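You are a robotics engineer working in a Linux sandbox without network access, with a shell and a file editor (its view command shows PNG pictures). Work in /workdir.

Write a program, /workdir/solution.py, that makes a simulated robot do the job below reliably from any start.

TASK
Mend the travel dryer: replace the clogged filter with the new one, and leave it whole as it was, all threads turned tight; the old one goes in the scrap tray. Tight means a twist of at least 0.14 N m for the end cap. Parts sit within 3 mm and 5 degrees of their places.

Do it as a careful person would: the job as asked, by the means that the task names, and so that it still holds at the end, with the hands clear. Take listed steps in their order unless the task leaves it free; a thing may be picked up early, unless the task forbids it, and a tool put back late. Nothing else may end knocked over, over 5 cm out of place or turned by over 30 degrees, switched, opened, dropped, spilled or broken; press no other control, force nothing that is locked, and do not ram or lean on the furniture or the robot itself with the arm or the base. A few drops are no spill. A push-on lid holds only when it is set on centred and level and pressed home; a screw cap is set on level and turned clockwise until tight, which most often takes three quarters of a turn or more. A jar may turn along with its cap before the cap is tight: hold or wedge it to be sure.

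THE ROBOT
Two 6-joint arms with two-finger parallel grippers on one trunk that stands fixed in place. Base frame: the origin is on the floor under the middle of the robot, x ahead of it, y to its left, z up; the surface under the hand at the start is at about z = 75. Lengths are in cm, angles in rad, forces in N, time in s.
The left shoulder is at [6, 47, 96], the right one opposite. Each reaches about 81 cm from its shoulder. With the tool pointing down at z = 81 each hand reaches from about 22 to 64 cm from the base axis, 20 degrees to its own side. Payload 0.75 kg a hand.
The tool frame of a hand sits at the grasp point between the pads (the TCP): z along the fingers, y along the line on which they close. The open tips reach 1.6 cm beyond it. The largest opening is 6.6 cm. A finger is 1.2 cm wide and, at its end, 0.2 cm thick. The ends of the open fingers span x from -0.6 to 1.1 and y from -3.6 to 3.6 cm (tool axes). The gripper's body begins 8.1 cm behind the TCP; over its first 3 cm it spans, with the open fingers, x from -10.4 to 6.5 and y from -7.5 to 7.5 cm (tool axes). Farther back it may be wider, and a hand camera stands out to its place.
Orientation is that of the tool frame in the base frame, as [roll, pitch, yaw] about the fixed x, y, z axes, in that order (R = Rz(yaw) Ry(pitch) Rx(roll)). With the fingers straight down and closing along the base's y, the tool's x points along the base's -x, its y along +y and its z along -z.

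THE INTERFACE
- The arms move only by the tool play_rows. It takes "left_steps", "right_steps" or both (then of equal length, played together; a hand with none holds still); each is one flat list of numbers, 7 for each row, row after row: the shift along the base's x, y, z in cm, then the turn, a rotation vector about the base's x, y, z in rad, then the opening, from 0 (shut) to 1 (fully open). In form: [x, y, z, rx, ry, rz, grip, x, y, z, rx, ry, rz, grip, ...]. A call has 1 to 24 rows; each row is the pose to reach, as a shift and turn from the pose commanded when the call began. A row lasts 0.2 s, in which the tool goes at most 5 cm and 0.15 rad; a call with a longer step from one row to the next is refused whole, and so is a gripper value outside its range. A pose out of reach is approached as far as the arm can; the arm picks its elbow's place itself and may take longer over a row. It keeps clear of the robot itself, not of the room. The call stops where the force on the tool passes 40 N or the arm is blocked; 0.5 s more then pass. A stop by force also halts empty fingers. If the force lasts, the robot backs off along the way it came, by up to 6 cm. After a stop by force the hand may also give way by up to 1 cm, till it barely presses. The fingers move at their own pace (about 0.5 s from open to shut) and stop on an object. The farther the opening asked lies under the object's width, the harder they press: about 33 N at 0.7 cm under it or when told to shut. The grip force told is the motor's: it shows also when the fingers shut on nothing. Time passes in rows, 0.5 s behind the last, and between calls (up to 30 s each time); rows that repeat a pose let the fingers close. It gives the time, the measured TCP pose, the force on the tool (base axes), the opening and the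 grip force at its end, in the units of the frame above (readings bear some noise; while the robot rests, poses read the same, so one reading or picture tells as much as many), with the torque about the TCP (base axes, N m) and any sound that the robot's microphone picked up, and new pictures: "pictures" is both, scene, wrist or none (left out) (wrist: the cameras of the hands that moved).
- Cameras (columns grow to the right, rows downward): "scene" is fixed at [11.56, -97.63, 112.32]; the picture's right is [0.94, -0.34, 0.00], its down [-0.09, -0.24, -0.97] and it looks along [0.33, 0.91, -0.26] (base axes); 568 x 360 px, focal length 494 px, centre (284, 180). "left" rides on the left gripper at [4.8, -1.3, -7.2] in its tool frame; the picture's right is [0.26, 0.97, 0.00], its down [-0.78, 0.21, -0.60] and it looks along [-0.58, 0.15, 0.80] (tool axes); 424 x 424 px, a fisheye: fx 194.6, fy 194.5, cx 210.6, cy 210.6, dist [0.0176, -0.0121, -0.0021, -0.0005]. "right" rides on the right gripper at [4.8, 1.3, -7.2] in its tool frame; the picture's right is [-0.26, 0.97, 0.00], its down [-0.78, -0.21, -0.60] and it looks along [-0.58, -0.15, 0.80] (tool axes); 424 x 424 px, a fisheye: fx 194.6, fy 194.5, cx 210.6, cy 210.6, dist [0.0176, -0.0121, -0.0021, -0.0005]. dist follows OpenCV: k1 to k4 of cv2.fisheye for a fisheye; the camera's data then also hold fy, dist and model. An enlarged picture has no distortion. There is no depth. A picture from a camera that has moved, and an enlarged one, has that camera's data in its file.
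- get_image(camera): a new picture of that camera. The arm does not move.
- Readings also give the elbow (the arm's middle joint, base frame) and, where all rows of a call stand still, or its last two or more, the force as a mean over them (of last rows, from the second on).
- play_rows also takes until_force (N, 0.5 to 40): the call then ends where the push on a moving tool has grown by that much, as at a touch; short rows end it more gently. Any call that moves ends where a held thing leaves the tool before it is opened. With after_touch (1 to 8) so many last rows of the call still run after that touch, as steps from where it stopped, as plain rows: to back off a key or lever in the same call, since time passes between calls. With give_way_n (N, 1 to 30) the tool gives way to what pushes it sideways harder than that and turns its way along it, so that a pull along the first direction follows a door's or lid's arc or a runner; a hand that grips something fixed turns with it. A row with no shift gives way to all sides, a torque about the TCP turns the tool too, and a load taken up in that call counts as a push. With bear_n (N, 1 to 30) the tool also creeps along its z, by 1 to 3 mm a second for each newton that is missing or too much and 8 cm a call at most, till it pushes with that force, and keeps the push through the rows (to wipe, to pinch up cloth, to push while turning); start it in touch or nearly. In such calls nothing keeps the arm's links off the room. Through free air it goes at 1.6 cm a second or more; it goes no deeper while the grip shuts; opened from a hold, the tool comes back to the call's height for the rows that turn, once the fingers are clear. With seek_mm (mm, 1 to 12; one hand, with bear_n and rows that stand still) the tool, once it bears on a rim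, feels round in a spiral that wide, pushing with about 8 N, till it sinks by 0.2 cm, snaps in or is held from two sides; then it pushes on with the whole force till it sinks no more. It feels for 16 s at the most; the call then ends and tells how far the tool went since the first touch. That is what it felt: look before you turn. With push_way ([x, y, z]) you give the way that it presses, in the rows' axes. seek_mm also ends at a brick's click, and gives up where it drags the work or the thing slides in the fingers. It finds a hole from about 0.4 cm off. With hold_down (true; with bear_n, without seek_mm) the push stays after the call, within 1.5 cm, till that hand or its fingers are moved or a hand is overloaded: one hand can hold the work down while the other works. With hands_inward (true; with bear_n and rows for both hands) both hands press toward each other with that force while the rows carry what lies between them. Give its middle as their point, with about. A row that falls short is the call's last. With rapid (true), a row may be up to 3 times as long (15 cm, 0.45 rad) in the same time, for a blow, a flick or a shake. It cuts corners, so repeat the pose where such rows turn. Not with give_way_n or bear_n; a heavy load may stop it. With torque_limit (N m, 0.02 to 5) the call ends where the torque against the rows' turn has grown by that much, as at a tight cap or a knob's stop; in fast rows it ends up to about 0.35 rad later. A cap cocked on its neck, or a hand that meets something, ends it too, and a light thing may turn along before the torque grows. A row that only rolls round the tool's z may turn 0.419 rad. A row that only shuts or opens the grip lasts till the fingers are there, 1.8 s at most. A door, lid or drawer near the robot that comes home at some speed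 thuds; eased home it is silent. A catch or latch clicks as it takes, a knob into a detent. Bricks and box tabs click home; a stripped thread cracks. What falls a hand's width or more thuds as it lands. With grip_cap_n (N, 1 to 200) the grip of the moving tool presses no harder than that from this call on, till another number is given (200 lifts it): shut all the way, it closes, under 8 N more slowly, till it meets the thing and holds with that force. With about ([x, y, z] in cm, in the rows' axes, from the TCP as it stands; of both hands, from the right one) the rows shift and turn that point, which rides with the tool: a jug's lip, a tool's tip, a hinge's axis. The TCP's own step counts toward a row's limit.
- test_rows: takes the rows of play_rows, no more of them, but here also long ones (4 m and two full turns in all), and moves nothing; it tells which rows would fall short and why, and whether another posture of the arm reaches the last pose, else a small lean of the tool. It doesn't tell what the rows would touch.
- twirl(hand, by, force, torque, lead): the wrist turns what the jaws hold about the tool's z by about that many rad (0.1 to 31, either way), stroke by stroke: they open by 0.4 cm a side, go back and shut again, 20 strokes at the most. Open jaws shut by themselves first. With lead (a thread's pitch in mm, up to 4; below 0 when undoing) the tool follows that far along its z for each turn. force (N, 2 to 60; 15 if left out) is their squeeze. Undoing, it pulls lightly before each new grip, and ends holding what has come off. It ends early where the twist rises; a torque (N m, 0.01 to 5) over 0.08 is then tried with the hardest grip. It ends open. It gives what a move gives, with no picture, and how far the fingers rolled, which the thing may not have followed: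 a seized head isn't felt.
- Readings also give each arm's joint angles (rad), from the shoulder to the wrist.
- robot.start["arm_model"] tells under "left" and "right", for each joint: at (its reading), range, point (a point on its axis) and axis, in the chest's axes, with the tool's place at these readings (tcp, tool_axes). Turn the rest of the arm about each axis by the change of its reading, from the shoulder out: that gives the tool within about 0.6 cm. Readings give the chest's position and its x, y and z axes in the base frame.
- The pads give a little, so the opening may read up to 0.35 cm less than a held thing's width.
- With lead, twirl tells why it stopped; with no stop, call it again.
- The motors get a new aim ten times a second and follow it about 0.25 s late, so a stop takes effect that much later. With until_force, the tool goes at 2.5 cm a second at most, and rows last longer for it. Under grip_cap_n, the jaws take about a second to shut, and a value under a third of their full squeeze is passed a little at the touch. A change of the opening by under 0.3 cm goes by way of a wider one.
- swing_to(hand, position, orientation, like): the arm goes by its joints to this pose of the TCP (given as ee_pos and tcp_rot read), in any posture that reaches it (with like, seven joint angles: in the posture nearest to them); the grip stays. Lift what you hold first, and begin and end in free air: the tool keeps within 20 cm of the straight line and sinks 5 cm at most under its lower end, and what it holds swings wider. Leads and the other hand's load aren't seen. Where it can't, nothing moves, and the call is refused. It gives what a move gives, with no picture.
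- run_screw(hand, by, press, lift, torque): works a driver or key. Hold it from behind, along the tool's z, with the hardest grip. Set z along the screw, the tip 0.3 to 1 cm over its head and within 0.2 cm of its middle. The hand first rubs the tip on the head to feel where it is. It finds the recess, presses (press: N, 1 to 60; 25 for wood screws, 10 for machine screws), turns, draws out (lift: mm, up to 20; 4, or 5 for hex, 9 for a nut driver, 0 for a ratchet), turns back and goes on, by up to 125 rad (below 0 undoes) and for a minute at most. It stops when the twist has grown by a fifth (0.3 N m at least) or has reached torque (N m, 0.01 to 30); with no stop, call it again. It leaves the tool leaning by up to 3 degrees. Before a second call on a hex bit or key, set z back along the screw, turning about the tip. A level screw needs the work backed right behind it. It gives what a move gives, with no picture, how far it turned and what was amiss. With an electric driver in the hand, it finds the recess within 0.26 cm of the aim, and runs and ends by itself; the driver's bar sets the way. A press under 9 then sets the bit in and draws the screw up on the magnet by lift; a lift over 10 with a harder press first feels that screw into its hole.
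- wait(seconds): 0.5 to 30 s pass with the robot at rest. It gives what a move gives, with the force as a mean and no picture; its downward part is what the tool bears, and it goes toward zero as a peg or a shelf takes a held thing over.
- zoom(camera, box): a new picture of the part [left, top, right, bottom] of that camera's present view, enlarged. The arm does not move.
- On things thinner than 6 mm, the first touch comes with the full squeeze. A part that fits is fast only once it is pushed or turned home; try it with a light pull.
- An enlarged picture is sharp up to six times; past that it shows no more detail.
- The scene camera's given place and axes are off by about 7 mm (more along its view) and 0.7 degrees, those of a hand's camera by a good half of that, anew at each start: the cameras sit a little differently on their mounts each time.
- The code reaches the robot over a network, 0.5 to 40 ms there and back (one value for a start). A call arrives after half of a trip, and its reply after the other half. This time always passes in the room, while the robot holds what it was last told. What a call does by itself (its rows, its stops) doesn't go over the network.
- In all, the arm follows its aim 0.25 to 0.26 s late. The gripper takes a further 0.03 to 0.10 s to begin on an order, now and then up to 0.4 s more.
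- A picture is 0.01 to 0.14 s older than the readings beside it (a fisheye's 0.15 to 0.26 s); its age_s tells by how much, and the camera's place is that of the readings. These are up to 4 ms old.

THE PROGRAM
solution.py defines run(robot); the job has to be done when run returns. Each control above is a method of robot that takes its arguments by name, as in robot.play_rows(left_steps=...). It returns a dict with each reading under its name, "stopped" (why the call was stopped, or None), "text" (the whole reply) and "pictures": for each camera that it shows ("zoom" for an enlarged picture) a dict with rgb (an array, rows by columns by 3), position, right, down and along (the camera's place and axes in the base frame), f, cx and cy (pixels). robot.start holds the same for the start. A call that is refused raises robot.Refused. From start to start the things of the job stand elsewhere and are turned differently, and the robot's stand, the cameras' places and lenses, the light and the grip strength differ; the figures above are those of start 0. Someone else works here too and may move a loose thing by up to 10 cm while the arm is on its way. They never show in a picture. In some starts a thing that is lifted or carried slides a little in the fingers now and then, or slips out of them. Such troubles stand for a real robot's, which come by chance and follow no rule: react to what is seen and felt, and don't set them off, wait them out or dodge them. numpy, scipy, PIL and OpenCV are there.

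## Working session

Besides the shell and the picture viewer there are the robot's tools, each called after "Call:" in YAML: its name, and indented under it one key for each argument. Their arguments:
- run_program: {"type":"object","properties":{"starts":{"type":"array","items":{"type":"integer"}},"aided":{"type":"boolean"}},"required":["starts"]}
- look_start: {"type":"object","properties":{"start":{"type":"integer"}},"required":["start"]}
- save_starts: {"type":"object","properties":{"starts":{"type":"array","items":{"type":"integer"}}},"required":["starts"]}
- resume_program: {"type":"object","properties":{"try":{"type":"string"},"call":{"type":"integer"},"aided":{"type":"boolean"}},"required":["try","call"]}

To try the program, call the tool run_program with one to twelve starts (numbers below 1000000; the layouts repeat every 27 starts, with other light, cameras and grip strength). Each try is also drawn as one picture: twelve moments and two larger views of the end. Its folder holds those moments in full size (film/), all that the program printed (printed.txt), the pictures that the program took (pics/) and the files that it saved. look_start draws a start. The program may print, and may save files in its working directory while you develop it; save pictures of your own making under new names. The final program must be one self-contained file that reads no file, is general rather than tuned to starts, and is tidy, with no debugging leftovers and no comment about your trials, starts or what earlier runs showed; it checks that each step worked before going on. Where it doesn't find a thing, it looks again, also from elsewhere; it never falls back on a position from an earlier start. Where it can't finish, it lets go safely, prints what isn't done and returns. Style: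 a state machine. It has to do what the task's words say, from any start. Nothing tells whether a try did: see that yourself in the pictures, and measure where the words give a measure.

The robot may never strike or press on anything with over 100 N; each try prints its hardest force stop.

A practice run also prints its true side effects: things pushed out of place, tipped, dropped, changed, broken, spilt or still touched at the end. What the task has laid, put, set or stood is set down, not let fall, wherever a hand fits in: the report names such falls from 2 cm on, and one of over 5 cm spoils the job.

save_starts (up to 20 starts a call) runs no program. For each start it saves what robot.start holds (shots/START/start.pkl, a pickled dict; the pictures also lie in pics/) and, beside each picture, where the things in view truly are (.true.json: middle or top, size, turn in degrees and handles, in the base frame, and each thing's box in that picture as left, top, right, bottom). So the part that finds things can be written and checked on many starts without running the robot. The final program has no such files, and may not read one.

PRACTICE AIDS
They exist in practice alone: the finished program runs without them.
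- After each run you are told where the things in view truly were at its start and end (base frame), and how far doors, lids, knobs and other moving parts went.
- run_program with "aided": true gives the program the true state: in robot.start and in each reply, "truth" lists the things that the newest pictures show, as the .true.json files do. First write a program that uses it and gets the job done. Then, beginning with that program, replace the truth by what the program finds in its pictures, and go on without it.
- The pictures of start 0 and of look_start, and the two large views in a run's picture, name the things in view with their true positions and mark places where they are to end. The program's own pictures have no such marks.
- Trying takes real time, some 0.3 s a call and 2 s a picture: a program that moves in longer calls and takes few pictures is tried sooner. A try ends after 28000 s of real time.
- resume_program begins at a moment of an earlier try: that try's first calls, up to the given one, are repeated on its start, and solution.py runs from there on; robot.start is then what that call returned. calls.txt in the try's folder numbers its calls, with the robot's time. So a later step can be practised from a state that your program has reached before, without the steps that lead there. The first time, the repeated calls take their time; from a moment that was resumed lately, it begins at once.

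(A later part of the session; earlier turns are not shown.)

```bash
cd /workdir; cat src/c_vision.py src/d_things.py
```

```text
class Picture:
    """A picture with its lens and the camera's place and axes in a chosen frame."""

    def __init__(self, data, place=None, axes=None):
        self.data = data
        self.place = np.array(data["position"]) if place is None else place
        self.axes = np.column_stack([data["right"], data["down"], data["along"]]) if axes is None else axes
        self.rgb = np.asarray(data["rgb"], np.float32)
        self.grey = cv2.GaussianBlur(self.rgb.mean(2), (0, 0), 0.8)
        self.focal = np.array([data["f"], data.get("fy", data["f"])])
        self.middle = np.array([data["cx"], data["cy"]]) - 0.5
        self.fisheye = data.get("model") == "fisheye"

    def tinted(self, colour):
        """The same view, bright where it is teal or red and dark elsewhere."""
        red, green, blue = np.moveaxis(cv2.GaussianBlur(self.rgb, (0, 0), 0.8), 2, 0)
        cool = np.maximum(green, blue)
        tint = (np.minimum(green, blue) - red) / (cool + 8) if colour == "teal" else (red - cool) / (red + 8)
        picture = copy.copy(self)
        picture.grey = (40 + 200 * np.clip(tint, 0, 1)).astype(np.float32)
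        return picture

    def bend(self, angle):
        return angle * np.polyval([*self.data["dist"][::-1], 1.0], angle * angle)

    def project(self, points):
        local = (points - self.place) @ self.axes
        if self.fisheye:
            radial = np.hypot(local[..., 0], local[..., 1]) + 1e-9
            scale = self.bend(np.minimum(np.arctan2(radial, local[..., 2]), 1.5)) / radial
        else:
            scale = 1 / np.maximum(local[..., 2], 1e-3)
        return local[..., :2] * scale[..., None] * self.focal + self.middle

    def rays(self, pixels):
        flat = (np.asarray(pixels, float) - self.middle) / self.focal
        if self.fisheye:
            radial = np.linalg.norm(flat, axis=-1, keepdims=True) + 1e-9
            table = np.linspace(0, 1.4, 300)
            flat = flat / radial * np.tan(np.interp(radial, self.bend(table), table))
        return unit(np.concatenate([flat, np.ones_like(flat[..., :1])], -1)) @ self.axes.T

    def on_level(self, pixels, height):
        rays = self.rays(pixels)
        return self.place + rays * (height - self.place[2]) / np.minimum(rays[..., 2:], -0.02)

    def shows(self, pixels, margin=3):
        size = np.array(self.grey.shape[::-1])
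        inside = ((pixels >= margin) & (pixels < size - 1 - margin)).all(-1)
        if self.fisheye:
            inside &= np.linalg.norm(pixels - self.middle, axis=-1) < size[0] / 2 - margin
        return inside

    def sample(self, pixels, layer=None):
        layer = self.grey if layer is None else layer
        grid = np.ascontiguousarray(pixels, np.float32).reshape(-1, pixels.shape[-2], 2)
        values = cv2.remap(layer, grid, None, cv2.INTER_LINEAR, borderMode=cv2.BORDER_REPLICATE)
        return values.reshape(pixels.shape[:-1] + layer.shape[2:])


class Edges:
    """Points on a thing's edges: their direction, their outer side, and whether that side
    is brighter (+1), darker (-1) or either (0)."""

    def __init__(self, points, along, outward, sign, group=0):
        self.points, self.along, self.outward = np.broadcast_arrays(points, along, outward)
        self.sign = np.broadcast_to(sign, len(self.points))
        self.group = np.broadcast_to(group, len(self.points))

    def fields(self):
        return self.points, self.along, self.outward, self.sign, self.group

    @staticmethod
    def joined(parts):
        return Edges(*(np.concatenate(field) for field in zip(*(part.fields() for part in parts))))

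    def only(self, keep):
        return Edges(*(field[keep] for field in self.fields()))

    def placed(self, position, rotation):
        return Edges(position + self.points @ rotation.T, self.along @ rotation.T,
                     self.outward @ rotation.T, self.sign, self.group)

    def seen_in(self, picture):
        """Their pixels, and there the unit normals that point to the outer side."""
        pixels = picture.project(self.points)
        along = unit(picture.project(self.points + 0.01 * self.along) - pixels)
        normals = np.column_stack([along[:, 1], -along[:, 0]])
        outward = picture.project(self.points + 0.01 * self.outward) - pixels
        return pixels, normals * np.where((normals * outward).sum(1) < 0, -1, 1)[:, None]


def contrast(outer, inner, sign):
    step = (outer - inner) / (outer + inner + 30.0)
    return np.where(sign == 0, np.abs(step), step * sign)


def best_shift(picture, edges, shifts, spacing):
    """The shift, out of many, that lays the edges best on those in the picture."""
    edges = edges.only(slice(None, None, max(1, len(edges.sign) // 130)))
    pixels, normals = edges.seen_in(picture)
    width = max(1.0, spacing * picture.focal[0] / norm(edges.points.mean(0) - picture.place))
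    layer = cv2.GaussianBlur(picture.grey, (0, 0), 0.45 * width)
    scores = []
    for batch in np.array_split(shifts, 1 + len(shifts) // 2000):
        moved = picture.project(edges.points + batch[:, None])
        steps = contrast(picture.sample(moved + 0.8 * width * normals, layer),
                         picture.sample(moved - 0.8 * width * normals, layer), edges.sign)
        scores.append((np.tanh(steps / 0.12) * picture.shows(moved)).mean(1))
    return shifts[np.concatenate(scores).argmax()]


def find_steps(picture, pixels, normals, sign, reach):
    """Along each normal: the distance to the clearest edge within reach, and its contrast."""
    span = np.arange(-reach - 1.5, reach + 1.51, 0.5)
    profile = picture.sample(pixels[:, None] + span[:, None] * normals[:, None])
    slope = profile[:, 4:] - profile[:, :-4]
    slope = np.where(sign[:, None] == 0, np.abs(slope), slope * sign[:, None])
    span, rows = span[2:-2], np.arange(len(pixels))
    peak = (slope[:, 1:-1] >= slope[:, :-2]) & (slope[:, 1:-1] > slope[:, 2:])
    merit = np.where(peak, slope[:, 1:-1] * (1 - 0.5 * (span[1:-1] / reach) ** 2), 0)
    best = merit.argmax(1) + 1
    before, top, after = (slope[rows, best + k] for k in (-1, 0, 1))
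    offset = span[best] + 0.25 * np.clip((before - after) / np.minimum(before - 2 * top + after, -1e-6), -2, 2)
    strength = np.where(merit.max(1) > 0, top / (2 * profile[rows, best + 2] + 30.0), 0)
    return offset, strength * picture.shows(pixels)


class Fit:
    """A pose fitted to a picture's edges, with the share of them that agree."""

    def __init__(self, position, rotation, share=0.0, shares=None, spread=None):
        self.position, self.rotation, self.share, self.shares, self.spread = position, rotation, share, shares, spread

    @property
    def axis(self):
        return self.rotation[:, 2]


def fit_edges(picture, edges_at, position, rotation, reach, trust):
    """Refines a pose. edges_at(position, rotation) gives the edges that are in sight there;
    trust is how far the given pose may be off: three lengths and three angles about its own axes."""
    start, turned = position, rotation
    scale = picture.focal[0] / norm(position - picture.place)
    prior = 1 / np.asarray(trust, float) ** 2
    for shrink in (1, 0.8, 0.6, 0.4, 0.3, 0, 0):
        span = max(2.0, round(reach * scale * shrink))
        edges = edges_at(position, rotation)
        if len(edges.sign) < 12:
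            return Fit(position, rotation)
        pixels, normals = edges.seen_in(picture)
        offset, strength = find_steps(picture, pixels, normals, edges.sign, span)
        arms = edges.points - position
        motions = [*turned.T[:, None], *(np.cross(axis, arms) for axis in turned.T)]
        jacobian = np.column_stack([((picture.project(edges.points + 1e-3 * motion) - pixels) * normals).sum(1)
                                    for motion in motions]) / 1e-3
        drift = np.r_[(position - start) @ turned, turn_vector(rotation @ turned.T) @ turned]
        step = np.zeros(6)
        for softness in (0.6, 0.3, 0.2, 0.2):
            miss = offset - jacobian @ step
            weight = np.clip(strength / 0.06, 0, 1) ** 2 / (1 + (miss / (softness * span)) ** 2) ** 2 / 0.5 ** 2
            hessian = jacobian.T @ (jacobian * weight[:, None]) + np.diag(prior)
            step = np.linalg.solve(hessian, jacobian.T @ (weight * offset) - prior * drift)
        position, rotation = position + turned @ step[:3], turn(turned @ step[3:]) @ rotation
    agree = (np.abs(offset - jacobian @ step) < 0.9) & (strength > 0.015)
    shares = {int(group): float(agree[edges.group == group].mean()) for group in np.unique(edges.group)}
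    return Fit(position, rotation, float(agree.mean()), shares, np.sqrt(np.diag(np.linalg.inv(hessian))))


def shift_grid(picture, position, across, deep, spacing):
    """Shifts that fill a cylinder about the line of sight."""
    sight = turn(swing(UP, position - picture.place))
    ticks = np.arange(-math.ceil(across / spacing), math.ceil(across / spacing) + 1) * spacing
    depths = np.arange(-math.ceil(deep / spacing / 3), math.ceil(deep / spacing / 3) + 1) * spacing * 3
    grid = np.stack(np.meshgrid(ticks, ticks, depths), -1).reshape(-1, 3)
    return grid[np.hypot(grid[:, 0], grid[:, 1]) <= across + spacing / 2] @ sight.T


def rim(radius, depth, sign, group=0, count=72):
    """A circle about a round part's axis, so far under its top."""
    angles = (np.arange(count) + 0.37) * 2 * math.pi / count
    outward = np.column_stack([np.cos(angles), np.sin(angles), np.zeros(count)])
    return Edges(radius * outward - depth * UP, np.cross(UP, outward), outward, sign, group)


def hull_seen(picture, corners):
    """A frame that looks at a convex body, and the corners on its outline in their order."""
    sight = turn(swing(UP, corners.mean(0) - picture.place))
    local = (corners - picture.place) @ sight
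    flat = (local[:, :2] / np.maximum(local[:, 2:], 0.2)).astype(np.float32)
    order = cv2.convexHull(flat, returnPoints=False)[:, 0]
    return sight, corners[order], flat[order]


def outline(picture, corners, sign, group=0, count=90):
    """Edges spread evenly along the outline of the convex body with these corners."""
    _, first, flat = hull_seen(picture, corners)
    sides = np.roll(first, -1, 0) - first
    ends = np.r_[0, np.cumsum(np.linalg.norm(np.roll(flat, -1, 0) - flat, axis=1))]
    way = np.interp((np.arange(count) + 0.5) / count * ends[-1], ends, np.arange(len(ends)))
    side = way.astype(int)
    points = first[side] + sides[side] * (way - side)[:, None]
    return Edges(points, unit(sides[side]), unit(points - corners.mean(0)), sign, group)


def overlaps(picture, points, corners, margin=0.004):
    """Which points appear within the outline of the convex body with these corners."""
    sight, _, flat = hull_seen(picture, corners)
    local = (points - picture.place) @ sight
    sides = unit(np.roll(flat, -1, 0) - flat)
    to = (local[:, :2] / np.maximum(local[:, 2:], 1e-3))[:, None] - flat
    return (sides[:, 0] * to[..., 1] - sides[:, 1] * to[..., 0] > -margin).all(1)


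def turned_shape(profile, count=60):
    """Corners of a round body with these radii at these depths under its top."""
    return np.vstack([rim(radius, depth, 0, count=count).points for radius, depth in profile])


def level_grid(middle, extent, per_cm):
    ticks = np.arange(-round(extent * per_cm), round(extent * per_cm) + 1) / per_cm
    return np.stack(np.meshgrid(ticks + middle[0], ticks + middle[1], [middle[2]]), -1)[:, :, 0]


def find_circles(picture, middle, extent, radius, count=4):
    """Middles of the clearest level circles of this radius near a point, with their clearness."""
    per_cm = min(12.0, 0.8 * picture.focal[0] / (picture.place[2] - middle[2]))
    grid = level_grid(middle, extent + radius + 0.5, per_cm)
    pixels = picture.project(grid)
    blur = max(0.1, 0.4 * picture.focal[0] / norm(middle - picture.place) / per_cm)
    flat = np.log(picture.sample(pixels, cv2.GaussianBlur(picture.grey, (0, 0), blur)) + 15)
    slope = (cv2.Sobel(flat, -1, 1, 0) + 1j * cv2.Sobel(flat, -1, 0, 1)) * picture.shows(pixels) / 8
    grain = slope ** 2 / (np.abs(slope) ** 2 + 0.012 ** 2)
    ticks = np.arange(-int(1.2 * radius * per_cm) - 2, int(1.2 * radius * per_cm) + 3)
    spokes = ticks[None, :] + 1j * ticks[:, None] + 1e-6
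    scores = []
    for size in (0.94, 1.0, 1.06):
        ring = np.exp(-0.5 * ((np.abs(spokes) - size * radius * per_cm) / 0.7) ** 2)
        kernel = ring / ring.sum() * (spokes / np.abs(spokes)) ** 2
        scores.append(sum(cv2.filter2D(np.float32(part(grain)), -1, np.float32(part(kernel)),
                                       borderType=cv2.BORDER_CONSTANT) for part in (np.real, np.imag)))
    score = np.max(scores, 0) * (np.linalg.norm(grid - middle, axis=-1) <= extent)
    found = []
    for _ in range(count):
        best = np.unravel_index(score.argmax(), score.shape)
        found.append((grid[best], float(score[best])))
        score[np.linalg.norm(grid - grid[best], axis=-1) < 0.6 * radius] = -1
    return found


def facing(picture, edges, least):
    """The edges whose outer side is turned toward the camera."""
    return edges.only((unit(picture.place - edges.points) * edges.outward).sum(1) > least)


def uncovered(picture, edges, *bodies):
    for corners in bodies:
        edges = edges.only(~overlaps(picture, edges.points, corners))
    return edges


class Thing:
    """Something to be seen. Its corners and edges are given about its own origin and axes.
    It counts as seen where the share `sure` of its edges is found."""

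    sure = 0.5
    colour = None
    corners = None

    def corners_at(self, position, rotation=LEVEL):
        return position + self.corners @ rotation.T

    def edges(self, picture, position, rotation):
        raise NotImplementedError


class Part(Thing):
    """A round part, with its origin in the middle of its top.

    seat: how far its top lies over the dryer's neck when it is in place.
    bite: how far the fingertips reach down its side.  squeeze: the grip's force on it.
    aim: how well the fingers must be centred on it.  circle: the radius of its clearest rim.
    """

    aim = 0.2

    def __init__(self, name, radius, height, chamfer, seat, bite, squeeze):
        self.name, self.radius, self.circle, self.height = name, radius, radius - chamfer / 2, height
        self.seat, self.bite, self.squeeze = seat, bite, squeeze
        self.corners = turned_shape([(radius - chamfer, 0), (radius, chamfer), (radius, height)])


class Filter(Part):
    DISC = turned_shape([(2.06, 0), (2.1, 0.04), (2.1, 0.26)])

    def __init__(self, name):
        super().__init__(name, 2.1, 3.0, 0.04, seat=1.6, bite=1.25, squeeze=15)

    def edges(self, picture, position, rotation):
        return outline(picture, position + self.DISC @ rotation.T, 0)


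class Cage(Part):
    def __init__(self):
        super().__init__("mesh cage", 2.4, 1.9, 0.1, seat=1.9, bite=1.45, squeeze=15)

    def edges(self, picture, position, rotation):
        return Edges.joined([outline(picture, self.corners_at(position, rotation), 0),
                             facing(picture, rim(2.3, 0, 0, 1).placed(position, rotation), -0.3),
                             facing(picture, rim(2.4, 0.11, 0, 2).placed(position, rotation), 0.05)])


class Cap(Part):
    aim = 0.13
    SLOTS = Edges.joined([rim(radius + side * 0.105, 0, side, count=60)
                          for radius in (0.814, 1.267, 1.72, 2.174) for side in (-1, 1)])

    def __init__(self):
        super().__init__("end cap", 2.95, 3.4, 0.25, seat=2.4, bite=2.4, squeeze=200)

    def edges(self, picture, position, rotation):
        return self.SLOTS.placed(position, rotation)


class Bore(Thing):
    """The mouth of the empty neck."""

    name, circle, seat = "empty neck", 2.15, 0.0
    corners = turned_shape([(3.0, 0)])

    def edges(self, picture, position, rotation):
        return rim(self.circle, 0, 1).placed(position, rotation)


class Collar(Thing):
    """The line under the neck at which the teal body begins."""

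    name, colour = "dryer's neck", "teal"
    corners = turned_shape([(3.2, 0), (3.2, 4)], 24)

    def edges(self, picture, position, rotation):
        return facing(picture, rim(3.03, 1.35, 1, count=180).placed(position, rotation), 0.0)


def handle_shape():
    angles = np.linspace(0, 2 * math.pi, 32, endpoint=False)
    section = np.column_stack([np.cos(angles), np.sin(angles)])
    section /= (np.abs(section) ** 2.6).sum(1, keepdims=True) ** (1 / 2.6)
    return np.vstack([np.column_stack([np.full(32, out), section * [1.55 - inset, 1.7 - inset] - [0, 4.65]])
                      for out, inset in ((2.6, 0), (13.4, 0), (13.6, 0.2))])


class Dryer(Thing):
    """The teal body, with its origin on top of the neck and its x along the handle."""

    name, colour, height = "dryer", "teal", 16.8
    HANDLE = handle_shape()
    BARREL = turned_shape([(3.0, 1.45), (3.15, 3.0), (3.15, 6.5), (2.85, 9.0), (2.52, 11.8)], 40)
    TOP = turned_shape([(2.95, -2.4), (3.0, 1.45)], 24)
    corners = np.vstack([HANDLE, BARREL])

    def edges(self, picture, position, rotation):
        handle, barrel, top = (position + body @ rotation.T for body in (self.HANDLE, self.BARREL, self.TOP))
        return Edges.joined([uncovered(picture, outline(picture, handle, -1, 0, 70), barrel, top),
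                             uncovered(picture, outline(picture, barrel, -1, 1, 70), handle, top)])

    def guesses(self, picture, count=3):
        """The upright poses that lay its body best on what is teal in the picture."""
        teal = cv2.GaussianBlur(np.float32(picture.tinted("teal").grey > 85), (0, 0), 1.5)
        places = level_grid([34, 5, TABLE + self.height], 32, 1.0).reshape(-1, 3)
        places = places[(places[:, 0] > 15) & (places[:, 0] < 52)]
        toward = unit((picture.place - places) * [1, 1, 0])

        def teal_at(*points):
            pixels = picture.project(np.stack(points, 1))
            return (picture.sample(pixels, teal) * picture.shows(pixels)).sum(1)

        barrel = teal_at(*(places + 2.2 * toward - depth * UP for depth in (3, 6, 9))) - 2 * teal_at(places)
        places, barrel = places[barrel > -0.5], barrel[barrel > -0.5]
        yaws = np.radians(np.arange(0, 360, 8))
        inside = np.array([[out, 0, -4.65] for out in (4.3, 8.5, 10, 11.5, 12.7)])
        outside = np.array([[out, side, -4.65] for out, side in ((9, 3.2), (9, -3.2), (12, 3.2), (12, -3.2), (15.5, 0))])
        scores = np.column_stack([barrel + teal_at(*(places + point for point in inside @ turn(UP * yaw).T))
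                                  - teal_at(*(places + point for point in outside @ turn(UP * yaw).T)) for yaw in yaws])
        for _ in range(count):
            place, yaw = np.unravel_index(scores.argmax(), scores.shape)
            if scores[place, yaw] > 3.5:
                yield places[place], turn(UP * yaws[yaw])
            scores[np.linalg.norm(places - places[place], axis=1) < 2] = 0


class Tray(Thing):
    """The red tray, with its origin in the middle of its floor and its x along its length."""

    name, colour, height = "scrap tray", "red", 0.4
    corners = np.vstack([rim(1.2, depth, 0, count=24).points + [x * (5.3 - inset), y * (3.8 - inset), 0]
                         for x in (-1, 1) for y in (-1, 1) for depth, inset in ((-2.4, 0), (0.4, 0.4))])

    def edges(self, picture, position, rotation):
        return outline(picture, self.corners_at(position, rotation), -1)

    def guesses(self, picture):
        """The poses of red patches of its size."""
        grid = level_grid([35, -18, TABLE + 1.8], 32, 4)
        pixels = picture.project(grid)
        red = (picture.sample(pixels, picture.tinted("red").grey) > 110) & picture.shows(pixels) & (grid[..., 0] < 62)
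        count, labels = cv2.connectedComponents(np.uint8(red))
        for label in range(1, count):
            middle, (length, width), angle = cv2.minAreaRect(np.float32(grid[labels == label][:, :2]))
            if 70 < length * width < 260:
                yield at_height(middle, TABLE + self.height), turn(UP * math.radians(angle + 90 * (width > length)))


CAP, CAGE, OLD_FILTER, NEW_FILTER = Cap(), Cage(), Filter("clogged filter"), Filter("new filter")
BORE, COLLAR, DRYER, TRAY = Bore(), Collar(), Dryer(), Tray()


def measure(picture, thing, position, rotation, across, trust, covers=(), deep=None):
    """Fits a thing that lies within `across` of a pose, and within `deep` along the line of
    sight; `covers` are bodies that may hide it."""
    picture = picture.tinted(thing.colour) if thing.colour else picture

    def edges_at(position, rotation):
        edges = uncovered(picture, thing.edges(picture, position, rotation), *covers)
        return edges.only(picture.shows(picture.project(edges.points)))

    spacing = max(0.1, across / 9)
    edges = edges_at(position, rotation)
    if len(edges.sign) < 12:
        return Fit(position, rotation)
    shifts = shift_grid(picture, position, across, across if deep is None else deep, spacing)
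    position = position + best_shift(picture, edges, shifts, spacing)
    return fit_edges(picture, edges_at, position, rotation, 1.5 * spacing, trust)
```

```bash
cd /workdir; cat src/e_eye.py src/f_hand.py src/g_bench.py
```

```text
def finger_edges(opening):
    """The straight edges of both fingers' outlines, in the tool frame."""
    lines = (([-2.347, 0.576, -4.0], [-0.273, 0.002, 1.779], 16, [0, -1, 0]),
             ([-0.19, 0.002, 1.782], [0.42, 0.005, 1.806], 6, [0, -1, 0]),
             ([0.784, 0.366, 1.4], [1.312, 1.481, -1.2], 14, [0, 1, 1]))
    parts = []
    for side in (1, -1):
        for first, last, count, outward in lines:
            first, last, mirror = np.array(first), np.array(last), np.array([1, side, 1])
            points = first + (last - first) * np.linspace(0.05, 0.95, count)[:, None] + [0, opening / 2, 0]
            parts.append(Edges(points * mirror, unit(last - first) * mirror, outward * mirror, 1, len(parts)))
    return Edges.joined(parts)


def finger_shapes(opening):
    """Corners of both fingers, in the tool frame."""
    sections = ((1.8, -0.3, 0.45, 0.0, 0.25), (1.4, -0.45, 0.8, 0.0, 0.4), (-4.0, -2.4, 1.8, 0.0, 2.7))
    corners = np.array([[x, y + opening / 2, z] for z, *xs, inner, outer in sections for x in xs for y in (inner, outer)])
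    return [corners, corners * [1, -1, 1]]


class Eye:
    """A hand's camera. Its pictures are placed in the base frame by the arm's readings."""

    def __init__(self, link, arm):
        self.link, self.arm = link, arm
        self.lens = Picture(link.robot.start["pictures"][arm.side])
        self.place = (self.lens.place - arm.position) @ arm.rotation
        self.axes = turn(turn_vector(arm.rotation.T @ self.lens.axes))

    def placed(self, data):
        rotation = self.arm.rotation
        return Picture(data, self.arm.position + rotation @ self.place, rotation @ self.axes)

    def look(self):
        return self.placed(self.link.call("get_image", camera=self.arm.side)["pictures"][self.arm.side])

    def look_at(self, points, margin=8):
        """An enlarged picture that holds these points."""
        pixels = self.placed(self.lens.data).project(np.asarray(points))
        low, high = pixels.min(0), pixels.max(0)
        half = min(140, max(36, (high - low).max() / 2 + margin))
        middle = np.clip((low + high) / 2, half, np.array(self.lens.grey.shape[::-1]) - half)
        box = [int(value) for value in (*(middle - half), *(middle + half))]
        return self.placed(self.link.call("zoom", camera=self.arm.side, box=box)["pictures"]["zoom"])

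    def calibrate(self):
        """Corrects the camera's place on the hand by where the fingers appear."""
        position, rotation = self.arm.position, self.arm.rotation
        fingers = finger_edges(self.arm.opening)
        edges = fingers.placed(position, rotation)
        picture = self.look_at(edges.points, 22)
        shift = best_shift(picture, edges, shift_grid(picture, position, 1.0, 1.8, 0.1), 0.1)
        fit = fit_edges(picture, fingers.placed, position + shift, rotation, 0.15, [0.5] * 3 + [0.006] * 3)
        if fit.share < 0.8 or min(fit.shares.values()) < 0.4:
            return False
        self.place = (picture.place - fit.position) @ fit.rotation
        self.axes = fit.rotation.T @ picture.axes
        return True


class Hand(Arm):
    """An arm with its camera and the part that it holds."""

    BALLS = np.array([[0, 3.6, 0.9, 0.8], [-0.3, 4.2, -1.8, 1.5], [-0.5, 4.8, -5.3, 2.2], [0, 5.3, -9.8, 2.3],
                      [0, 1.8, -9.8, 2.5], [-8.2, 0.8, -10.2, 2.2], [-4.5, 0, -11.5, 2.0], [4.8, 1.3, -8.2, 1.7],
                      [0, 0, -14.5, 3.0], [0, 0, -19.0, 3.5]])
    BALLS = np.vstack([BALLS, BALLS * [1, -1, 1, 1]])

    def __init__(self, link, side):
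        super().__init__(link, side)
        self.eye = Eye(link, self)
        self.rest_position = np.array([30.0, math.copysign(30.0, self.shoulder[1]), 108.0])
        self.load, self.load_position, self.load_rotation = None, None, None

    def play(self, rows, **options):
        reply = super().play(rows, **options)
        if self.load and self.opening < 2 * self.load.radius - 1.0:
            part, self.load = self.load, None
            raise Trouble(f"the {part.name} slipped out of the {self.side} hand")
        return reply

    def balls(self, position, rotation):
        """Middles and radii of balls that fill the hand and its load at this pose."""
        balls = self.BALLS
        if self.load:
            middle = self.load_position - self.load_rotation[:, 2] * self.load.height / 2
            balls = np.vstack([balls, [*middle, self.load.radius]])
        return position + balls[:, :3] @ rotation.T, balls[:, 3]

    def load_pose(self):
        return self.position + self.rotation @ self.load_position, self.rotation @ self.load_rotation

    def covers(self):
        """The bodies that stand in the camera's way."""
        bodies = [self.position + corners @ self.rotation.T for corners in finger_shapes(self.opening)]
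        return bodies + [self.load.corners_at(*self.load_pose())] if self.load else bodies

    def picture_of(self, corners, across):
        scale = self.eye.lens.focal[0] / norm(corners.mean(0) - self.eye.placed(self.eye.lens.data).place)
        return self.eye.look_at(corners, 4 + across * scale)

    def see(self, thing, position, rotation=LEVEL, across=0.6, trust=(1, 1, 1, 0.03, 0.03, 1e-4)):
        """The pose of a thing that is about where it is expected; None if it isn't."""
        picture = self.picture_of(thing.corners_at(position, rotation), across)
        fit = measure(picture, thing, position, rotation, across, trust, self.covers())
        return fit if fit.share > thing.sure else None

    def find(self, thing, position, extent):
        """The pose of an upright round thing within `extent` of a point; None if it isn't there."""
        picture = self.picture_of(thing.corners_at(position), extent)
        for middle, clearness in find_circles(picture, position, extent, thing.circle, 3):
            if clearness > 0.25:
                fit = measure(picture, thing, middle, LEVEL, 0.3, (1, 1, 1, 0.06, 0.06, 1e-4), self.covers(), deep=1.8)
                if fit.share > thing.sure and degrees_between(fit.axis, UP) < 12:
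                    return fit
        return None

    def level_by(self, fit, gain=1.0):
        """Corrects the hand's rotation by a thing that is upright, and returns the thing's position."""
        change = turn(gain * swing(fit.axis, UP))
        self.correction = change @ self.correction
        return self.position + change @ (fit.position - self.position)

    @staticmethod
    def grip_position(part, top, rotation):
        """Where the TCP goes for the fingertips to reach down the part's sides by its bite."""
        down = -rotation[2, 2]
        along = 1.75 - (part.bite / 2 - 0.45 * math.sqrt(max(0.0, 1 - down ** 2))) / down
        return top - UP * part.bite / 2 - along * rotation[:, 2]

    def close_in(self, part, top, rotation):
        """Lowers the open fingers round a part, looking again at each step; returns its top."""
        for height in (part.bite + 0.9, 0.0):
            for _ in range(3):
                aim = self.grip_position(part, top, rotation) + height * UP
                self.move(aim, rotation, 0.12, pace=0.5 if height == 0 else 1.5, tries=2)
                fit = self.see(part, top)
                if not fit:
                    raise Trouble(f"the {part.name} is not under the {self.side} hand")
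                top = self.level_by(fit, 0.6 if height else 0.0)
                miss = self.grip_position(part, top, rotation) + height * UP - self.position
                if norm(miss[:2]) < part.aim and abs(miss[2]) < (0.5 if height else 0.2):
                    break
        return top

    def clasp(self, part, top):
        """Shuts the fingers on a part and notes how it lies in them."""
        self.set_opening(0, grip_cap_n=part.squeeze)
        if abs(self.opening - 2 * part.radius + 0.15) > 0.3:
            raise Trouble(f"the {self.side} hand did not get hold of the {part.name}")
        self.load = part
        self.load_position, self.load_rotation = (top - self.position) @ self.rotation * [1, 0, 1], self.rotation.T

    def check_load(self):
        """Looks how the part lies in the fingers now."""
        part, (position, rotation) = self.load, self.load_pose()
        picture, fingers = self.picture_of(part.corners_at(position, rotation), 1.0), self.covers()[:2]
        fit = measure(picture, part, position, rotation, 0.8, (1, 1, 1, 0.1, 0.1, 1e-4), fingers)
        if fit.share < part.sure:
            return False
        self.load_position = (fit.position - self.position) @ self.rotation
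        self.load_rotation = self.rotation.T @ fit.rotation
        return True

    def pose_for_load(self, foot, rotation):
        """The tool's pose, near this rotation, at which its load stands upright on a point."""
        rotation = turn(swing(rotation @ self.load_rotation[:, 2], UP)) @ rotation
        return foot + self.load.height * UP - rotation @ self.load_position, rotation

    def bear_down(self, force, rows=10, **options):
        return self.stand(rows, bear_n=force, push_way=[0, 0, -1], **options)

    def let_go(self):
        """Opens the fingers and lifts them clear of what they held."""
        part, self.load = self.load, None
        self.set_opening(2 * part.radius + 1.8)
        self.move(self.position + (part.bite + 1.2) * UP, None, 0.4, pace=0.8)
        self.set_opening(FULL_OPENING)


class Bench:
    """Both hands and what is known of the things on the table: ways, views and searches."""

    def __init__(self, robot):
        self.link = Link(robot)
        self.left, self.right = Hand(self.link, "left"), Hand(self.link, "right")
        self.neck, self.handle_yaw, self.tray = None, None, None
        self.on_table = {}

    def obstacles(self, hand, but=None):
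        """Balls that fill what this hand must keep clear of."""
        other = self.right if hand is self.left else self.left
        balls = [np.column_stack(other.balls(other.position, other.rotation))]
        if self.neck is not None:
            balls += [[*self.neck - depth * UP, 3.2] for depth in (0.3, 3, 6, 9, 12)]
            balls += [[*self.neck - 19 * UP, 6.3]]
            balls += [[*self.neck - 4.5 * UP + out * heading(self.handle_yaw), 2.0] for out in (5, 7.5, 10, 12.3)]
        balls += [[*top - UP * part.height / 2, part.radius + 0.3]
                  for part, top in self.on_table.items() if part is not but]
        return np.vstack(balls)

    def clearance(self, hand, poses, but=None):
        obstacles, least = self.obstacles(hand, but), math.inf
        for pose in poses:
            middles, radii = hand.balls(*pose)
            gaps = np.linalg.norm(middles[:, None] - obstacles[:, :3], axis=-1) - radii[:, None] - obstacles[:, 3]
            least = min(least, gaps.min())
        return least

    def travel(self, hand, position, rotation):
        """Goes to a pose by the lowest way that is clear."""
        start, goal = (hand.position, hand.rotation), (position, hand.eased(position, rotation))
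        needed = min(3.0, self.clearance(hand, [start, goal]) - 0.3)
        for height in (0, 86, 92, 97, 101, 105, 109):
            way = [(at_height(place, height), hand.eased(at_height(place, height), turned))
                   for place, turned in (start, goal) if place[2] < height] + [goal]
            poses = [(a + part * (b - a), turn(part * turn_vector(after @ before.T)) @ before)
                     for (a, before), (b, after) in zip([start] + way, way) for part in np.linspace(0, 1, 16)]
            if self.clearance(hand, poses) > needed:
                break
        for pose in way:
            hand.move(*pose, within=1.0)

    def rest(self, hand):
        self.travel(hand, hand.rest_position, TOOL_DOWN)

    def calibrate(self, hand):
        """Calibrates a camera, trying its fingers against several backgrounds."""
        for yaw, lean, out in ((0, 0.7, 0), (0, 1.0, 0), (-0.4, 0.85, 3), (0.4, 0.85, 3), (0, 0.5, 5)):
            hand.move(np.array([32.0 + out, 0.7 * hand.rest_position[1], 110.0]), pointing(yaw, lean), 1.5)
            if hand.eye.calibrate():
                return
        raise Trouble(f"the {hand.side} camera does not make out its fingers")

    def views(self, hand, target):
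        """Takes the hand to one place after another from which it sees the table round a point."""
        side = math.copysign(1.0, hand.shoulder[1])
        for x, y, z in ((1, 6, 110), (6, 14, 108), (-2, -3, 112), (4, 24, 108), (9, 4, 104)):
            position = np.array([min(max(target[0] + x, 27), 42), side * max(side * target[1] + y, 4), z])
            self.travel(hand, position, TOOL_DOWN)
            yield hand.eye.look()

    def find_dryer(self):
        hand = self.left
        for picture in self.views(hand, [31, 9] if self.neck is None else self.neck):
            for guess in DRYER.guesses(picture):
                fit = hand.see(DRYER, *guess, 1.2, (1.5, 1.5, 1.5, 0.03, 0.03, 0.15))
                if fit:
                    self.neck, self.handle_yaw = fit.position, bearing(fit.rotation[:, 0])
                    return
        raise Trouble("the dryer is not to be seen standing on the table")

    def find_tray(self):
        hand = self.right
        for picture in self.views(hand, [35, -18] if self.tray is None else self.tray):
            if self.see_tray(picture):
                return
        raise Trouble("the scrap tray is not to be seen")

    def see_tray(self, picture):
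        for guess in TRAY.guesses(picture):
            fit = measure(picture, TRAY, *guess, 1.2, (1.5, 1.5, 1.0, 0.02, 0.02, 0.15), self.right.covers())
            if fit.share > TRAY.sure:
                self.tray = fit.position
                return True
        return False

    def spot_part(self, hand, picture, part):
        """Looks for a part that stands on the table in this picture."""
        others = [top for other, top in self.on_table.items() if other is not part]
        for middle, clearness in find_circles(picture, np.array([34, 16, TABLE + part.height]), 34, part.circle, 6):
            if clearness > 0.45 and 18 < middle[0] < 58 and apart(middle, self.neck) > 7:
                fit = hand.find(part, middle, 1.5)
                if fit and abs(fit.position[2] - middle[2]) < 2.0 and all(apart(fit.position, top) > 3 for top in others):
                    self.on_table[part] = fit.position
                    return True
        return False

    def find_part(self, part):
        for picture in self.views(self.left, self.on_table.get(part, self.neck + [2, 14, 0])):
            if self.spot_part(self.left, picture, part):
                return
        raise Trouble(f"the {part.name} is not to be seen standing on the table")

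    def free_spots(self, picture):
        """Places on the bare mat to the left of the dryer, the handiest first."""
        grid = level_grid([34, self.neck[1] + 18, TABLE], 24, 2)
        pixels = picture.project(grid)
        colours = picture.sample(pixels, cv2.GaussianBlur(picture.rgb, (0, 0), 1.0))
        grey = colours.mean(-1)
        mat = np.median(grey[np.linalg.norm(grid - (at_height(self.neck, TABLE) + [2, 14, 0]), axis=-1) < 9])
        strange = (grey > 1.7 * mat + 10) | (grey < 0.4 * mat) | (np.ptp(colours, axis=-1) > 0.3 * grey + 8)
        strange |= ~picture.shows(pixels)
        clutter = cv2.blur(np.float32(strange), (21, 21), borderType=cv2.BORDER_REPLICATE)
        cost = 60 * clutter + 0.2 * np.linalg.norm(grid - at_height(self.neck + [0, 17, 0], TABLE), axis=-1)
        cost += 2 * np.maximum(0, 27.5 - grid[..., 0]) + 2 * np.maximum(0, grid[..., 0] - 41)
        cost += 2 * np.maximum(0, 14 - np.linalg.norm(grid[..., :2] - self.neck[:2], axis=-1))
        cost += 2 * np.maximum(0, self.neck[1] + 8 - grid[..., 1])
        return grid.reshape(-1, 3), cost.ravel()

    def free_spot(self, spots):
        places, cost = spots
        for top in self.on_table.values():
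            cost = cost + 2 * np.maximum(0, 9.5 - np.linalg.norm(places[:, :2] - top[:2], axis=1))
        return places[cost.argmin()]

    def grip_rotation(self, hand, part, top):
        """The most upright grip on a part that is within reach and clear of other things."""
        choices = []
        for lean in (0.0, 0.35, 0.55, 0.7, 0.85):
            for swivel in np.radians(np.arange(-84, 85, 12)):
                yaw = bearing(top - hand.shoulder) + swivel
                rotation = pointing(yaw, lean)
                poses = [(hand.grip_position(part, top, rotation) + height * UP, rotation) for height in (0, 3, 6)]
                if hand.stretch(*poses[1]) < hand.WRIST_REACH + 0.5:
                    room = min(2.0, self.clearance(hand, poses, part))
                    choices.append((room - 3 * lean - 0.4 * abs(swivel if lean else yaw), yaw, lean))
        if not choices:
            raise Trouble(f"the {part.name} is out of the {hand.side} hand's reach")
        return pointing(*max(choices)[1:])
```

```bash
cd /workdir; cat src/h_job.py src/dbg.py; cat tools/dev.py tools/pics.sh tools/mont.py
```

```text
class Job(Bench):
    """The state machine. Each state does one step, checks it, and names the next."""

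    PITCH = 0.3
    STROKE = 2.85

    def __init__(self, robot):
        super().__init__(robot)
        self.holding, self.spots, self.undone = False, None, 0.0

    def hold_poses(self, rotation_in_handle):
        """The right hand's poses far from the handle, near it and on it."""
        frame = turn(UP * self.handle_yaw)
        rotation, above = frame @ rotation_in_handle, frame @ np.cross([1, 0, 0], -rotation_in_handle[:, 1])
        grip = self.neck + frame @ [11.3, 0, -4.65] + 0.3 * above
        return [(grip + back * frame[:, 0] + up * above, rotation) for back, up in ((7, 9), (2, 6), (0, 0))]

    def hold(self):
        """The right hand takes the handle's end, well away from the switch."""
        hand = self.right
        if self.holding:
            return
        self.rest(hand)
        choices = []
        for lean, roll in ((1.15, 0), (1.15, 0.3), (1.15, -0.3), (1.1, 0.55), (1.1, -0.55), (1.0, 0.8), (1.0, -0.8)):
            grip = turn([roll, 0, 0]) @ pointing(math.pi, lean)
            poses = self.hold_poses(grip)
            postures = [hand.posture(*poses[0], wrist) for wrist in ((0, -0.8), (1.2, -0.8), (-1.2, -0.8), (1.2, 1), (-1.2, 1))]
            choices = [angles for angles in postures if angles is not None and abs(angles[5]) < 2.4]
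            if choices and all(hand.stretch(*pose) < hand.WRIST_REACH for pose in poses):
                break
        if not choices:
            raise Trouble("the handle is out of the right hand's reach")
        hand.swing_to(*poses[0], min(choices, key=lambda angles: norm(angles - hand.angles)))
        for step, across in ((0, 3.0), (1, 1.0)):
            hand.move(*self.hold_poses(grip)[step], within=0.5)
            fit = hand.see(DRYER, self.neck, turn(UP * self.handle_yaw), across, (1.5, 1.5, 1.5, 0.05, 0.05, 0.1))
            if not fit:
                raise Trouble("the handle is not in front of the right hand")
            self.neck, self.handle_yaw = hand.level_by(fit), bearing(fit.rotation[:, 0])
        hand.move(*self.hold_poses(grip)[2], within=0.15, pace=1.0, tries=3)
        self.holding, self.retreat = True, self.hold_poses(grip)[1::-1]
        hand.set_opening(0, grip_cap_n=200)
        if not 2.7 < hand.opening < 3.7:
            raise Trouble("the right hand did not get hold of the handle")

    def release(self):
        hand = self.right
        if self.holding:
            hand.set_opening(FULL_OPENING)
            for pose in self.retreat:
                hand.move(*pose, within=1.0, pace=1.5)
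            hand.swing_to(hand.rest_position, TOOL_DOWN, hand.posture(hand.rest_position, TOOL_DOWN))
            self.holding = False

    def come_over(self, hand, part, top):
        """Brings the open hand over a part; returns the part's top and the grip's rotation."""
        rotation = self.grip_rotation(hand, part, top)
        self.travel(hand, hand.grip_position(part, top, rotation) + (part.bite + 5) * UP, rotation)
        fit = hand.find(part, top, 4.0)
        if not fit:
            raise Trouble(f"the {part.name} is not where it was")
        return hand.level_by(fit), rotation

    def lift_from_dryer(self, hand, part):
        top, rotation = self.come_over(hand, part, self.neck + part.seat * UP)
        top = hand.close_in(part, top, rotation)
        self.neck = top - part.seat * UP
        hand.clasp(part, top)
        hand.move(hand.position + 3.0 * UP, rotation, 0.3, pace=0.4)
        hand.check_load()

    def lift_from_table(self, part):
        hand = self.left
        self.find_part(part)
        top, rotation = self.come_over(hand, part, self.on_table[part])
        top = hand.close_in(part, top, rotation)
        hand.clasp(part, top)
        del self.on_table[part]
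        hand.move(hand.position + 3.0 * UP, rotation, 0.5, pace=1.0)

    def set_down(self, hand, foot, rotation):
        part = hand.load
        self.travel(hand, *hand.pose_for_load(foot + 4.0 * UP, rotation))
        hand.check_load()
        hand.move(*hand.pose_for_load(foot + 1.3 * UP, rotation), within=0.3, pace=1.0)
        hand.bear_down(4)
        top = hand.load_pose()[0]
        hand.let_go()
        fit = hand.see(part, top)
        return fit.position if fit else top

    def park(self):
        hand, part, foot = self.left, self.left.load, self.free_spot(self.spots)
        self.on_table[part] = self.set_down(hand, foot, self.grip_rotation(hand, part, foot + part.height * UP))

    def put_on_dryer(self, beneath):
        """Sets the left hand's load on the dryer, whose topmost part is `beneath`."""
        hand, part = self.left, self.left.load
        self.hold()
        rotation = TOOL_DOWN
        self.travel(hand, *hand.pose_for_load(self.neck + [4.5, 0, beneath.seat + 4.0], rotation))
        fit = hand.find(beneath, self.neck + beneath.seat * UP, 3.5)
        if not fit:
            raise Trouble(f"the {beneath.name} is not where it was")
        self.neck = hand.level_by(fit) - beneath.seat * UP
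        hand.check_load()
        for gap in (1.5, 0.6, 0.6, 0.6):
            hand.move(*hand.pose_for_load(self.neck + (beneath.seat + gap) * UP, rotation), within=0.1, pace=1.0, tries=2)
            fit = hand.see(COLLAR, self.neck, LEVEL, 0.5, (1, 1, 0.02, 1e-4, 1e-4, 1e-4))
            if not fit:
                raise Trouble("the dryer's neck is not to be seen")
            self.neck = at_height(fit.position, self.neck[2])
            if gap < 1 and apart(hand.load_pose()[0], self.neck) < 0.1:
                break
        hand.bear_down(8, 4, seek_mm=3)
        return hand.load_pose()[0][2] - self.neck[2] - part.seat

    def take_cap(self, top, angle):
        """Grips the cap on the dryer with the wrist rolled to this angle."""
        hand = self.left
        hand.roll_to(angle)
        rotation = turn(swing(-hand.rotation[:, 2], UP)) @ hand.rotation
        top = hand.close_in(CAP, top, rotation)
        hand.clasp(CAP, top)
        return top

    def turn_cap(self, by, **options):
        hand = self.left
        position, rotation = hand.position, turn(swing(-hand.rotation[:, 2], UP)) @ hand.rotation
        for angle in np.linspace(0, by, math.ceil(abs(by) / 0.96) + 1)[1:]:
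            rise = self.PITCH * angle / (2 * math.pi)
            if hand.glide(position + rise * UP, turn(angle * UP) @ rotation, **options)["stopped"]:
                return False
        return True

    def prepare(self):
        self.calibrate(self.right)
        self.rest(self.right)
        self.calibrate(self.left)
        return self.survey

    def survey(self):
        self.find_dryer()
        fit = self.left.find(CAP, self.neck + CAP.seat * UP, 3.0)
        if not fit:
            raise Trouble("the end cap is not to be seen on the dryer")
        self.neck = self.left.level_by(fit) - CAP.seat * UP
        self.find_part(NEW_FILTER)
        self.spots = self.free_spots(self.left.eye.look())
        return self.unscrew_cap

    def unscrew_cap(self):
        hand = self.left
        self.hold()
        top, _ = self.come_over(hand, CAP, self.neck + CAP.seat * UP)
        self.neck = top - CAP.seat * UP
        for stroke in range(3):
            top = self.take_cap(top, -self.STROKE)
            self.turn_cap(2 * self.STROKE)
            top = hand.load_pose()[0]
            if stroke < 2:
                hand.let_go()
        self.right.eye.look()
        hand.move(hand.position + 0.8 * UP, None, 0.2, pace=0.2)
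        self.right.eye.look()
        hand.move(hand.position + 3.5 * UP, None, 0.3, pace=0.5)
        hand.roll_to(0.5)
        self.park()
        return self.remove_cage

    def remove_cage(self):
        self.lift_from_dryer(self.left, CAGE)
        self.park()
        return self.scrap_old_filter

    def scrap_old_filter(self):
        hand = self.right
        self.rest(self.left)
        self.release()
        self.find_tray()
        self.lift_from_dryer(hand, OLD_FILTER)
        rotation = turn(UP * wrap(1.6 - bearing(-hand.rotation[:, 0]))) @ hand.rotation
        self.travel(hand, *hand.pose_for_load(self.tray + 8.0 * UP, rotation))
        self.see_tray(hand.eye.look())
        self.set_down(hand, self.tray, rotation)
        return self.insert_new_filter

    def insert_new_filter(self):
        self.hold()
        self.lift_from_table(NEW_FILTER)
        print("proud", self.put_on_dryer(BORE))
        self.left.let_go()
        self.left.see(NEW_FILTER, self.neck + NEW_FILTER.seat * UP)
        return self.put_cage_back

    def put_cage_back(self):
        self.lift_from_table(CAGE)
        print("proud", self.put_on_dryer(NEW_FILTER))
        self.left.let_go()
        self.left.see(CAGE, self.neck + CAGE.seat * UP)
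        return self.put_cap_back

    def put_cap_back(self):
        self.lift_from_table(CAP)
        print("proud", self.put_on_dryer(CAGE))
        return self.tighten_cap

    def tighten_cap(self):
        hand = self.left
        for _ in range(5):
            top = hand.load_pose()[0]
            hand.let_go()
            self.take_cap(top, self.STROKE)
            if not self.turn_cap(-2 * self.STROKE, torque_limit=0.3):
                break
        hand.let_go()
        hand.roll_to(0.5)
        hand.see(CAP, self.neck + CAP.seat * UP)
        return self.finish

    def finish(self):
        self.rest(self.left)
        self.release()

    def work(self):
        state = self.prepare
        while state:
            state = state()


def run(robot):
    Job(robot).work()


import pickle, traceback, time as _time
np.set_printoptions(precision=2, suppress=True, linewidth=200)
LOG, FITS, LINKS = [], [], []
_call = Link.call
def _said(reply):
    return " | ".join(l for l in reply["text"].split("\n") if l and not l.startswith(("left_", "right_", "chest", "time", "left joints", "right joints")))
def _logged(self, control, **kw):
    if not LINKS: LINKS.append(self)
    out = _call(self, control, **kw)
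    LOG.append((len(LOG) + 1, control, kw, {k: v for k, v in self.readings.items() if k not in ("pictures", "arm_model")}))
    opts = {k: v for k, v in kw.items() if not k.endswith("_steps")}
    if control == "swing_to" or (control == "play_rows" and (opts or out["stopped"])):
        s = kw.get("hand") or ("left" if "left_steps" in kw else "right"); r = self.readings
        print(f"    #{len(LOG)} t={r['time']:.0f} {s[0]} {opts if control == 'play_rows' else control} p={np.array(r[s + '_ee_pos'])} F={r[s + '_force']} T={r[s + '_torque']} w={r[s + '_gripper_width']} gf={r[s + '_gripper_force']} j6={r[s + '_joint angles'][6]} {_said(out)[:330]}")
    return out
Link.call = _logged
def truth(name):
    for t in LINKS[0].readings.get("truth", []):
        if t["name"] == name and "centre" in t: return t
_measure = measure
def measure(picture, thing, position, rotation, across, trust, covers=(), deep=None):
    fit = _measure(picture, thing, position, rotation, across, trust, covers, deep)
    t = truth({"dryer": "cordless travel dryer", "empty neck": "cordless travel dryer", "dryer's neck": "cordless travel dryer"}.get(thing.name, thing.name))
    extra = f"true {t['centre']} yaw {t['yaw']} tilt {t['tilt']}" if t else ""
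    print(f"  #{len(LOG)} see {thing.name}: {fit.position} d={fit.position - position} tilt={np.degrees(fit.axis[:2]).round(1)} share={fit.share:.2f}" + (f" yaw={math.degrees(bearing(fit.rotation[:, 0])):.0f}" if thing is DRYER else ""), extra)
    ok, jpg = cv2.imencode(".png", np.asarray(picture.data["rgb"], np.uint8))
    FITS.append(dict(n=len(LOG), png=jpg, data={k: v for k, v in picture.data.items() if k != "rgb"}, place=picture.place, axes=picture.axes, thing=thing.name,
                     args=(position, rotation, across, trust, list(covers), deep), fit=(fit.position, fit.rotation, fit.share), truth=t))
    return fit
def _trace(cls, name, show=None):
    f = getattr(cls, name)
    def g(self, *a, **k):
        print(f"{name} #{len(LOG)} t={LINKS[0].readings['time'] if LINKS else 0:.0f}", *[getattr(x, "name", getattr(x, "side", "")) for x in a if hasattr(x, "name") or hasattr(x, "side")])
        if show is None and isinstance(self, Job): STATES.append((len(LOG), name, _snapshot(self)))
        return f(self, *a, **k)
    g.__name__ = name; g.__doc__ = f.__doc__
    setattr(cls, name, g)
STATES = []
def _plain(v):
    if isinstance(v, Thing): return ("thing", v.name)
    if isinstance(v, dict): return {_plain(k): _plain(x) for k, x in v.items()}
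    if isinstance(v, list): return [_plain(x) for x in v]
    return v
def _back(v):
    if isinstance(v, tuple) and len(v) == 2 and isinstance(v[0], str) and v[0] == "thing": return {t.name: t for t in (CAP, CAGE, OLD_FILTER, NEW_FILTER, BORE)}[v[1]]
    if isinstance(v, dict): return {_back(k): _back(x) for k, x in v.items()}
    if isinstance(v, list): return [_back(x) for x in v]
    return v
def _snapshot(job):
    pick = lambda o, skip: _plain({k: v for k, v in vars(o).items() if k not in skip and not callable(v)})
    return copy.deepcopy(dict(job=pick(job, ("link", "left", "right")), **{h.side: (pick(h, ("link", "eye")), h.eye.place, h.eye.axes) for h in (job.left, job.right)}))
for _n in ("prepare", "survey", "unscrew_cap", "remove_cage", "scrap_old_filter", "insert_new_filter", "put_cage_back", "put_cap_back", "tighten_cap", "finish"): _trace(Job, _n)
for _n in ("hold", "release", "park", "take_cap", "find_dryer", "find_part", "find_tray", "put_on_dryer"): _trace(Job, _n, 1)
_level = Hand.level_by
def _level_by(self, fit, gain=1.0):
    out = _level(self, fit, gain)
    if gain == 1: print("    lean", self.side, np.degrees(turn_vector(self.correction)).round(1), out)
    return out
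Hand.level_by = _level_by
_cal = Eye.calibrate
def _calibrate(self):
    ok = _cal(self); print("  calibrate", self.arm.side, ok, self.place); return ok
Eye.calibrate = _calibrate
_check = Hand.check_load
def _check_load(self):
    ok = _check(self); print("    load", ok, self.load_position, np.degrees(self.load_rotation[:2, 2]).round(1), self.opening); return ok
Hand.check_load = _check_load
RESUME = None
def run(robot):
    try:
        if RESUME:
            folder, state = RESUME; d = pickle.load(open(f"/workdir/runs/{folder}/log.pkl", "rb"))
            now = dict(robot.start); robot.start = d["start"]; job = Job(robot); job.link.readings.update(now); LINKS.append(job.link)
            snap = [s for n, name, s in d["states"] if name == state][0]; vars(job).update(_back(snap["job"]))
            for h in (job.left, job.right): vars(h).update(_back(snap[h.side][0])); h.eye.place, h.eye.axes = snap[h.side][1:]
            experiment(job, state)
        else:
            Job(robot).work()
    except Exception:
        print(traceback.format_exc()[-900:])
    print("cpu", round(_time.process_time()), "calls", len(LOG))
    pickle.dump(dict(log=LOG, fits=FITS, states=STATES, start=robot.start), open("log.pkl", "wb"))
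def experiment(job, state):
    state = getattr(job, state)
    while state: state = state()
import glob, json, pickle, sys
for _f in sorted(glob.glob('/workdir/src/[a-z]_*.py')): exec(compile(open(_f).read(), _f, 'exec'), globals())
np.set_printoptions(precision=3, suppress=True, linewidth=200)
def loadpic(f):
    d=json.load(open(f[:-4]+'.json')); d={k:(np.array(v) if isinstance(v,list) else v) for k,v in d.items()}
    d['rgb']=cv2.imread(f)[:,:,::-1].copy(); return d
def rpose(r,n): return np.array(r[n+'_ee_pos']),Rotation.from_euler('xyz',r[n+'_tcp_rot']).as_matrix()
def draw(pic, edges_list, scale=1, gamma=0.75):
    im=(255*(pic.rgb/255)**gamma).astype(np.uint8); im=cv2.resize(im,None,fx=scale,fy=scale,interpolation=cv2.INTER_CUBIC)
    for k,e in enumerate(edges_list):
        pts=e.points if hasattr(e,'points') else e
        for u in pic.project(pts):
            if np.abs(u).max()<3000: cv2.circle(im,tuple(int(v) for v in ((u+.5)*scale-.5)*16),14,[(255,0,0),(0,255,0),(255,255,0),(255,0,255)][k%4],-1,cv2.LINE_AA,4)
    return im
def sheet(ims, cols, out='/tmp/m.png', labels=None):
    h=max(i.shape[0] for i in ims); w=max(i.shape[1] for i in ims); rows=-(-len(ims)//cols)
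    W=np.zeros((rows*h,cols*w,3),np.uint8)
    for k,i in enumerate(ims):
        y,x=k//cols*h,k%cols*w; W[y:y+i.shape[0],x:x+i.shape[1]]=i
        if labels: cv2.putText(W,str(labels[k]),(x+3,y+13),0,0.42,(255,255,0),1,cv2.LINE_AA)
    cv2.imwrite(out,W[:,:,::-1])
#!/bin/bash
# pics.sh 'sed selector' cols [scale] [run]
cd /workdir; r=${4:-$(ls -d runs/* | tail -1)}
tools/mont.py /tmp/m.png ${2:-4} -s ${3:-1} -g 0.75 $(ls $r/pics/*.png | grep -v /000_ | sed -n "$1")
#!/usr/bin/env python3
"""mont.py out.png cols [-s scale] [-g gamma] files..."""
import sys
from PIL import Image, ImageDraw
import numpy as np
a=sys.argv[1:]
out=a.pop(0); cols=int(a.pop(0)); s=1.0; g=1.0
while a and a[0] in('-s','-g'):
    k=a.pop(0); v=float(a.pop(0))
    if k=='-s': s=v
    else: g=v
ims=[Image.open(f).convert('RGB') for f in a]
ims=[m.resize((int(m.width*s),int(m.height*s)),Image.LANCZOS) if s!=1 else m for m in ims]
if g!=1: ims=[Image.fromarray((255*(np.asarray(m)/255.)**g).astype('uint8')) for m in ims]
w=max(m.width for m in ims); h=max(m.height for m in ims)
rows=(len(ims)+cols-1)//cols
W=Image.new('RGB',(w*cols,h*rows))
d=ImageDraw.Draw(W)
for i,m in enumerate(ims):
    W.paste(m,(w*(i%cols),h*(i//cols)))
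    p=a[i].split('/')
    d.text((w*(i%cols)+3,h*(i//cols)+2),(p[-3][:14]+' ' if len(p)>2 else '')+p[-1][:-4],fill=(255,255,0))
W.save(out)
```

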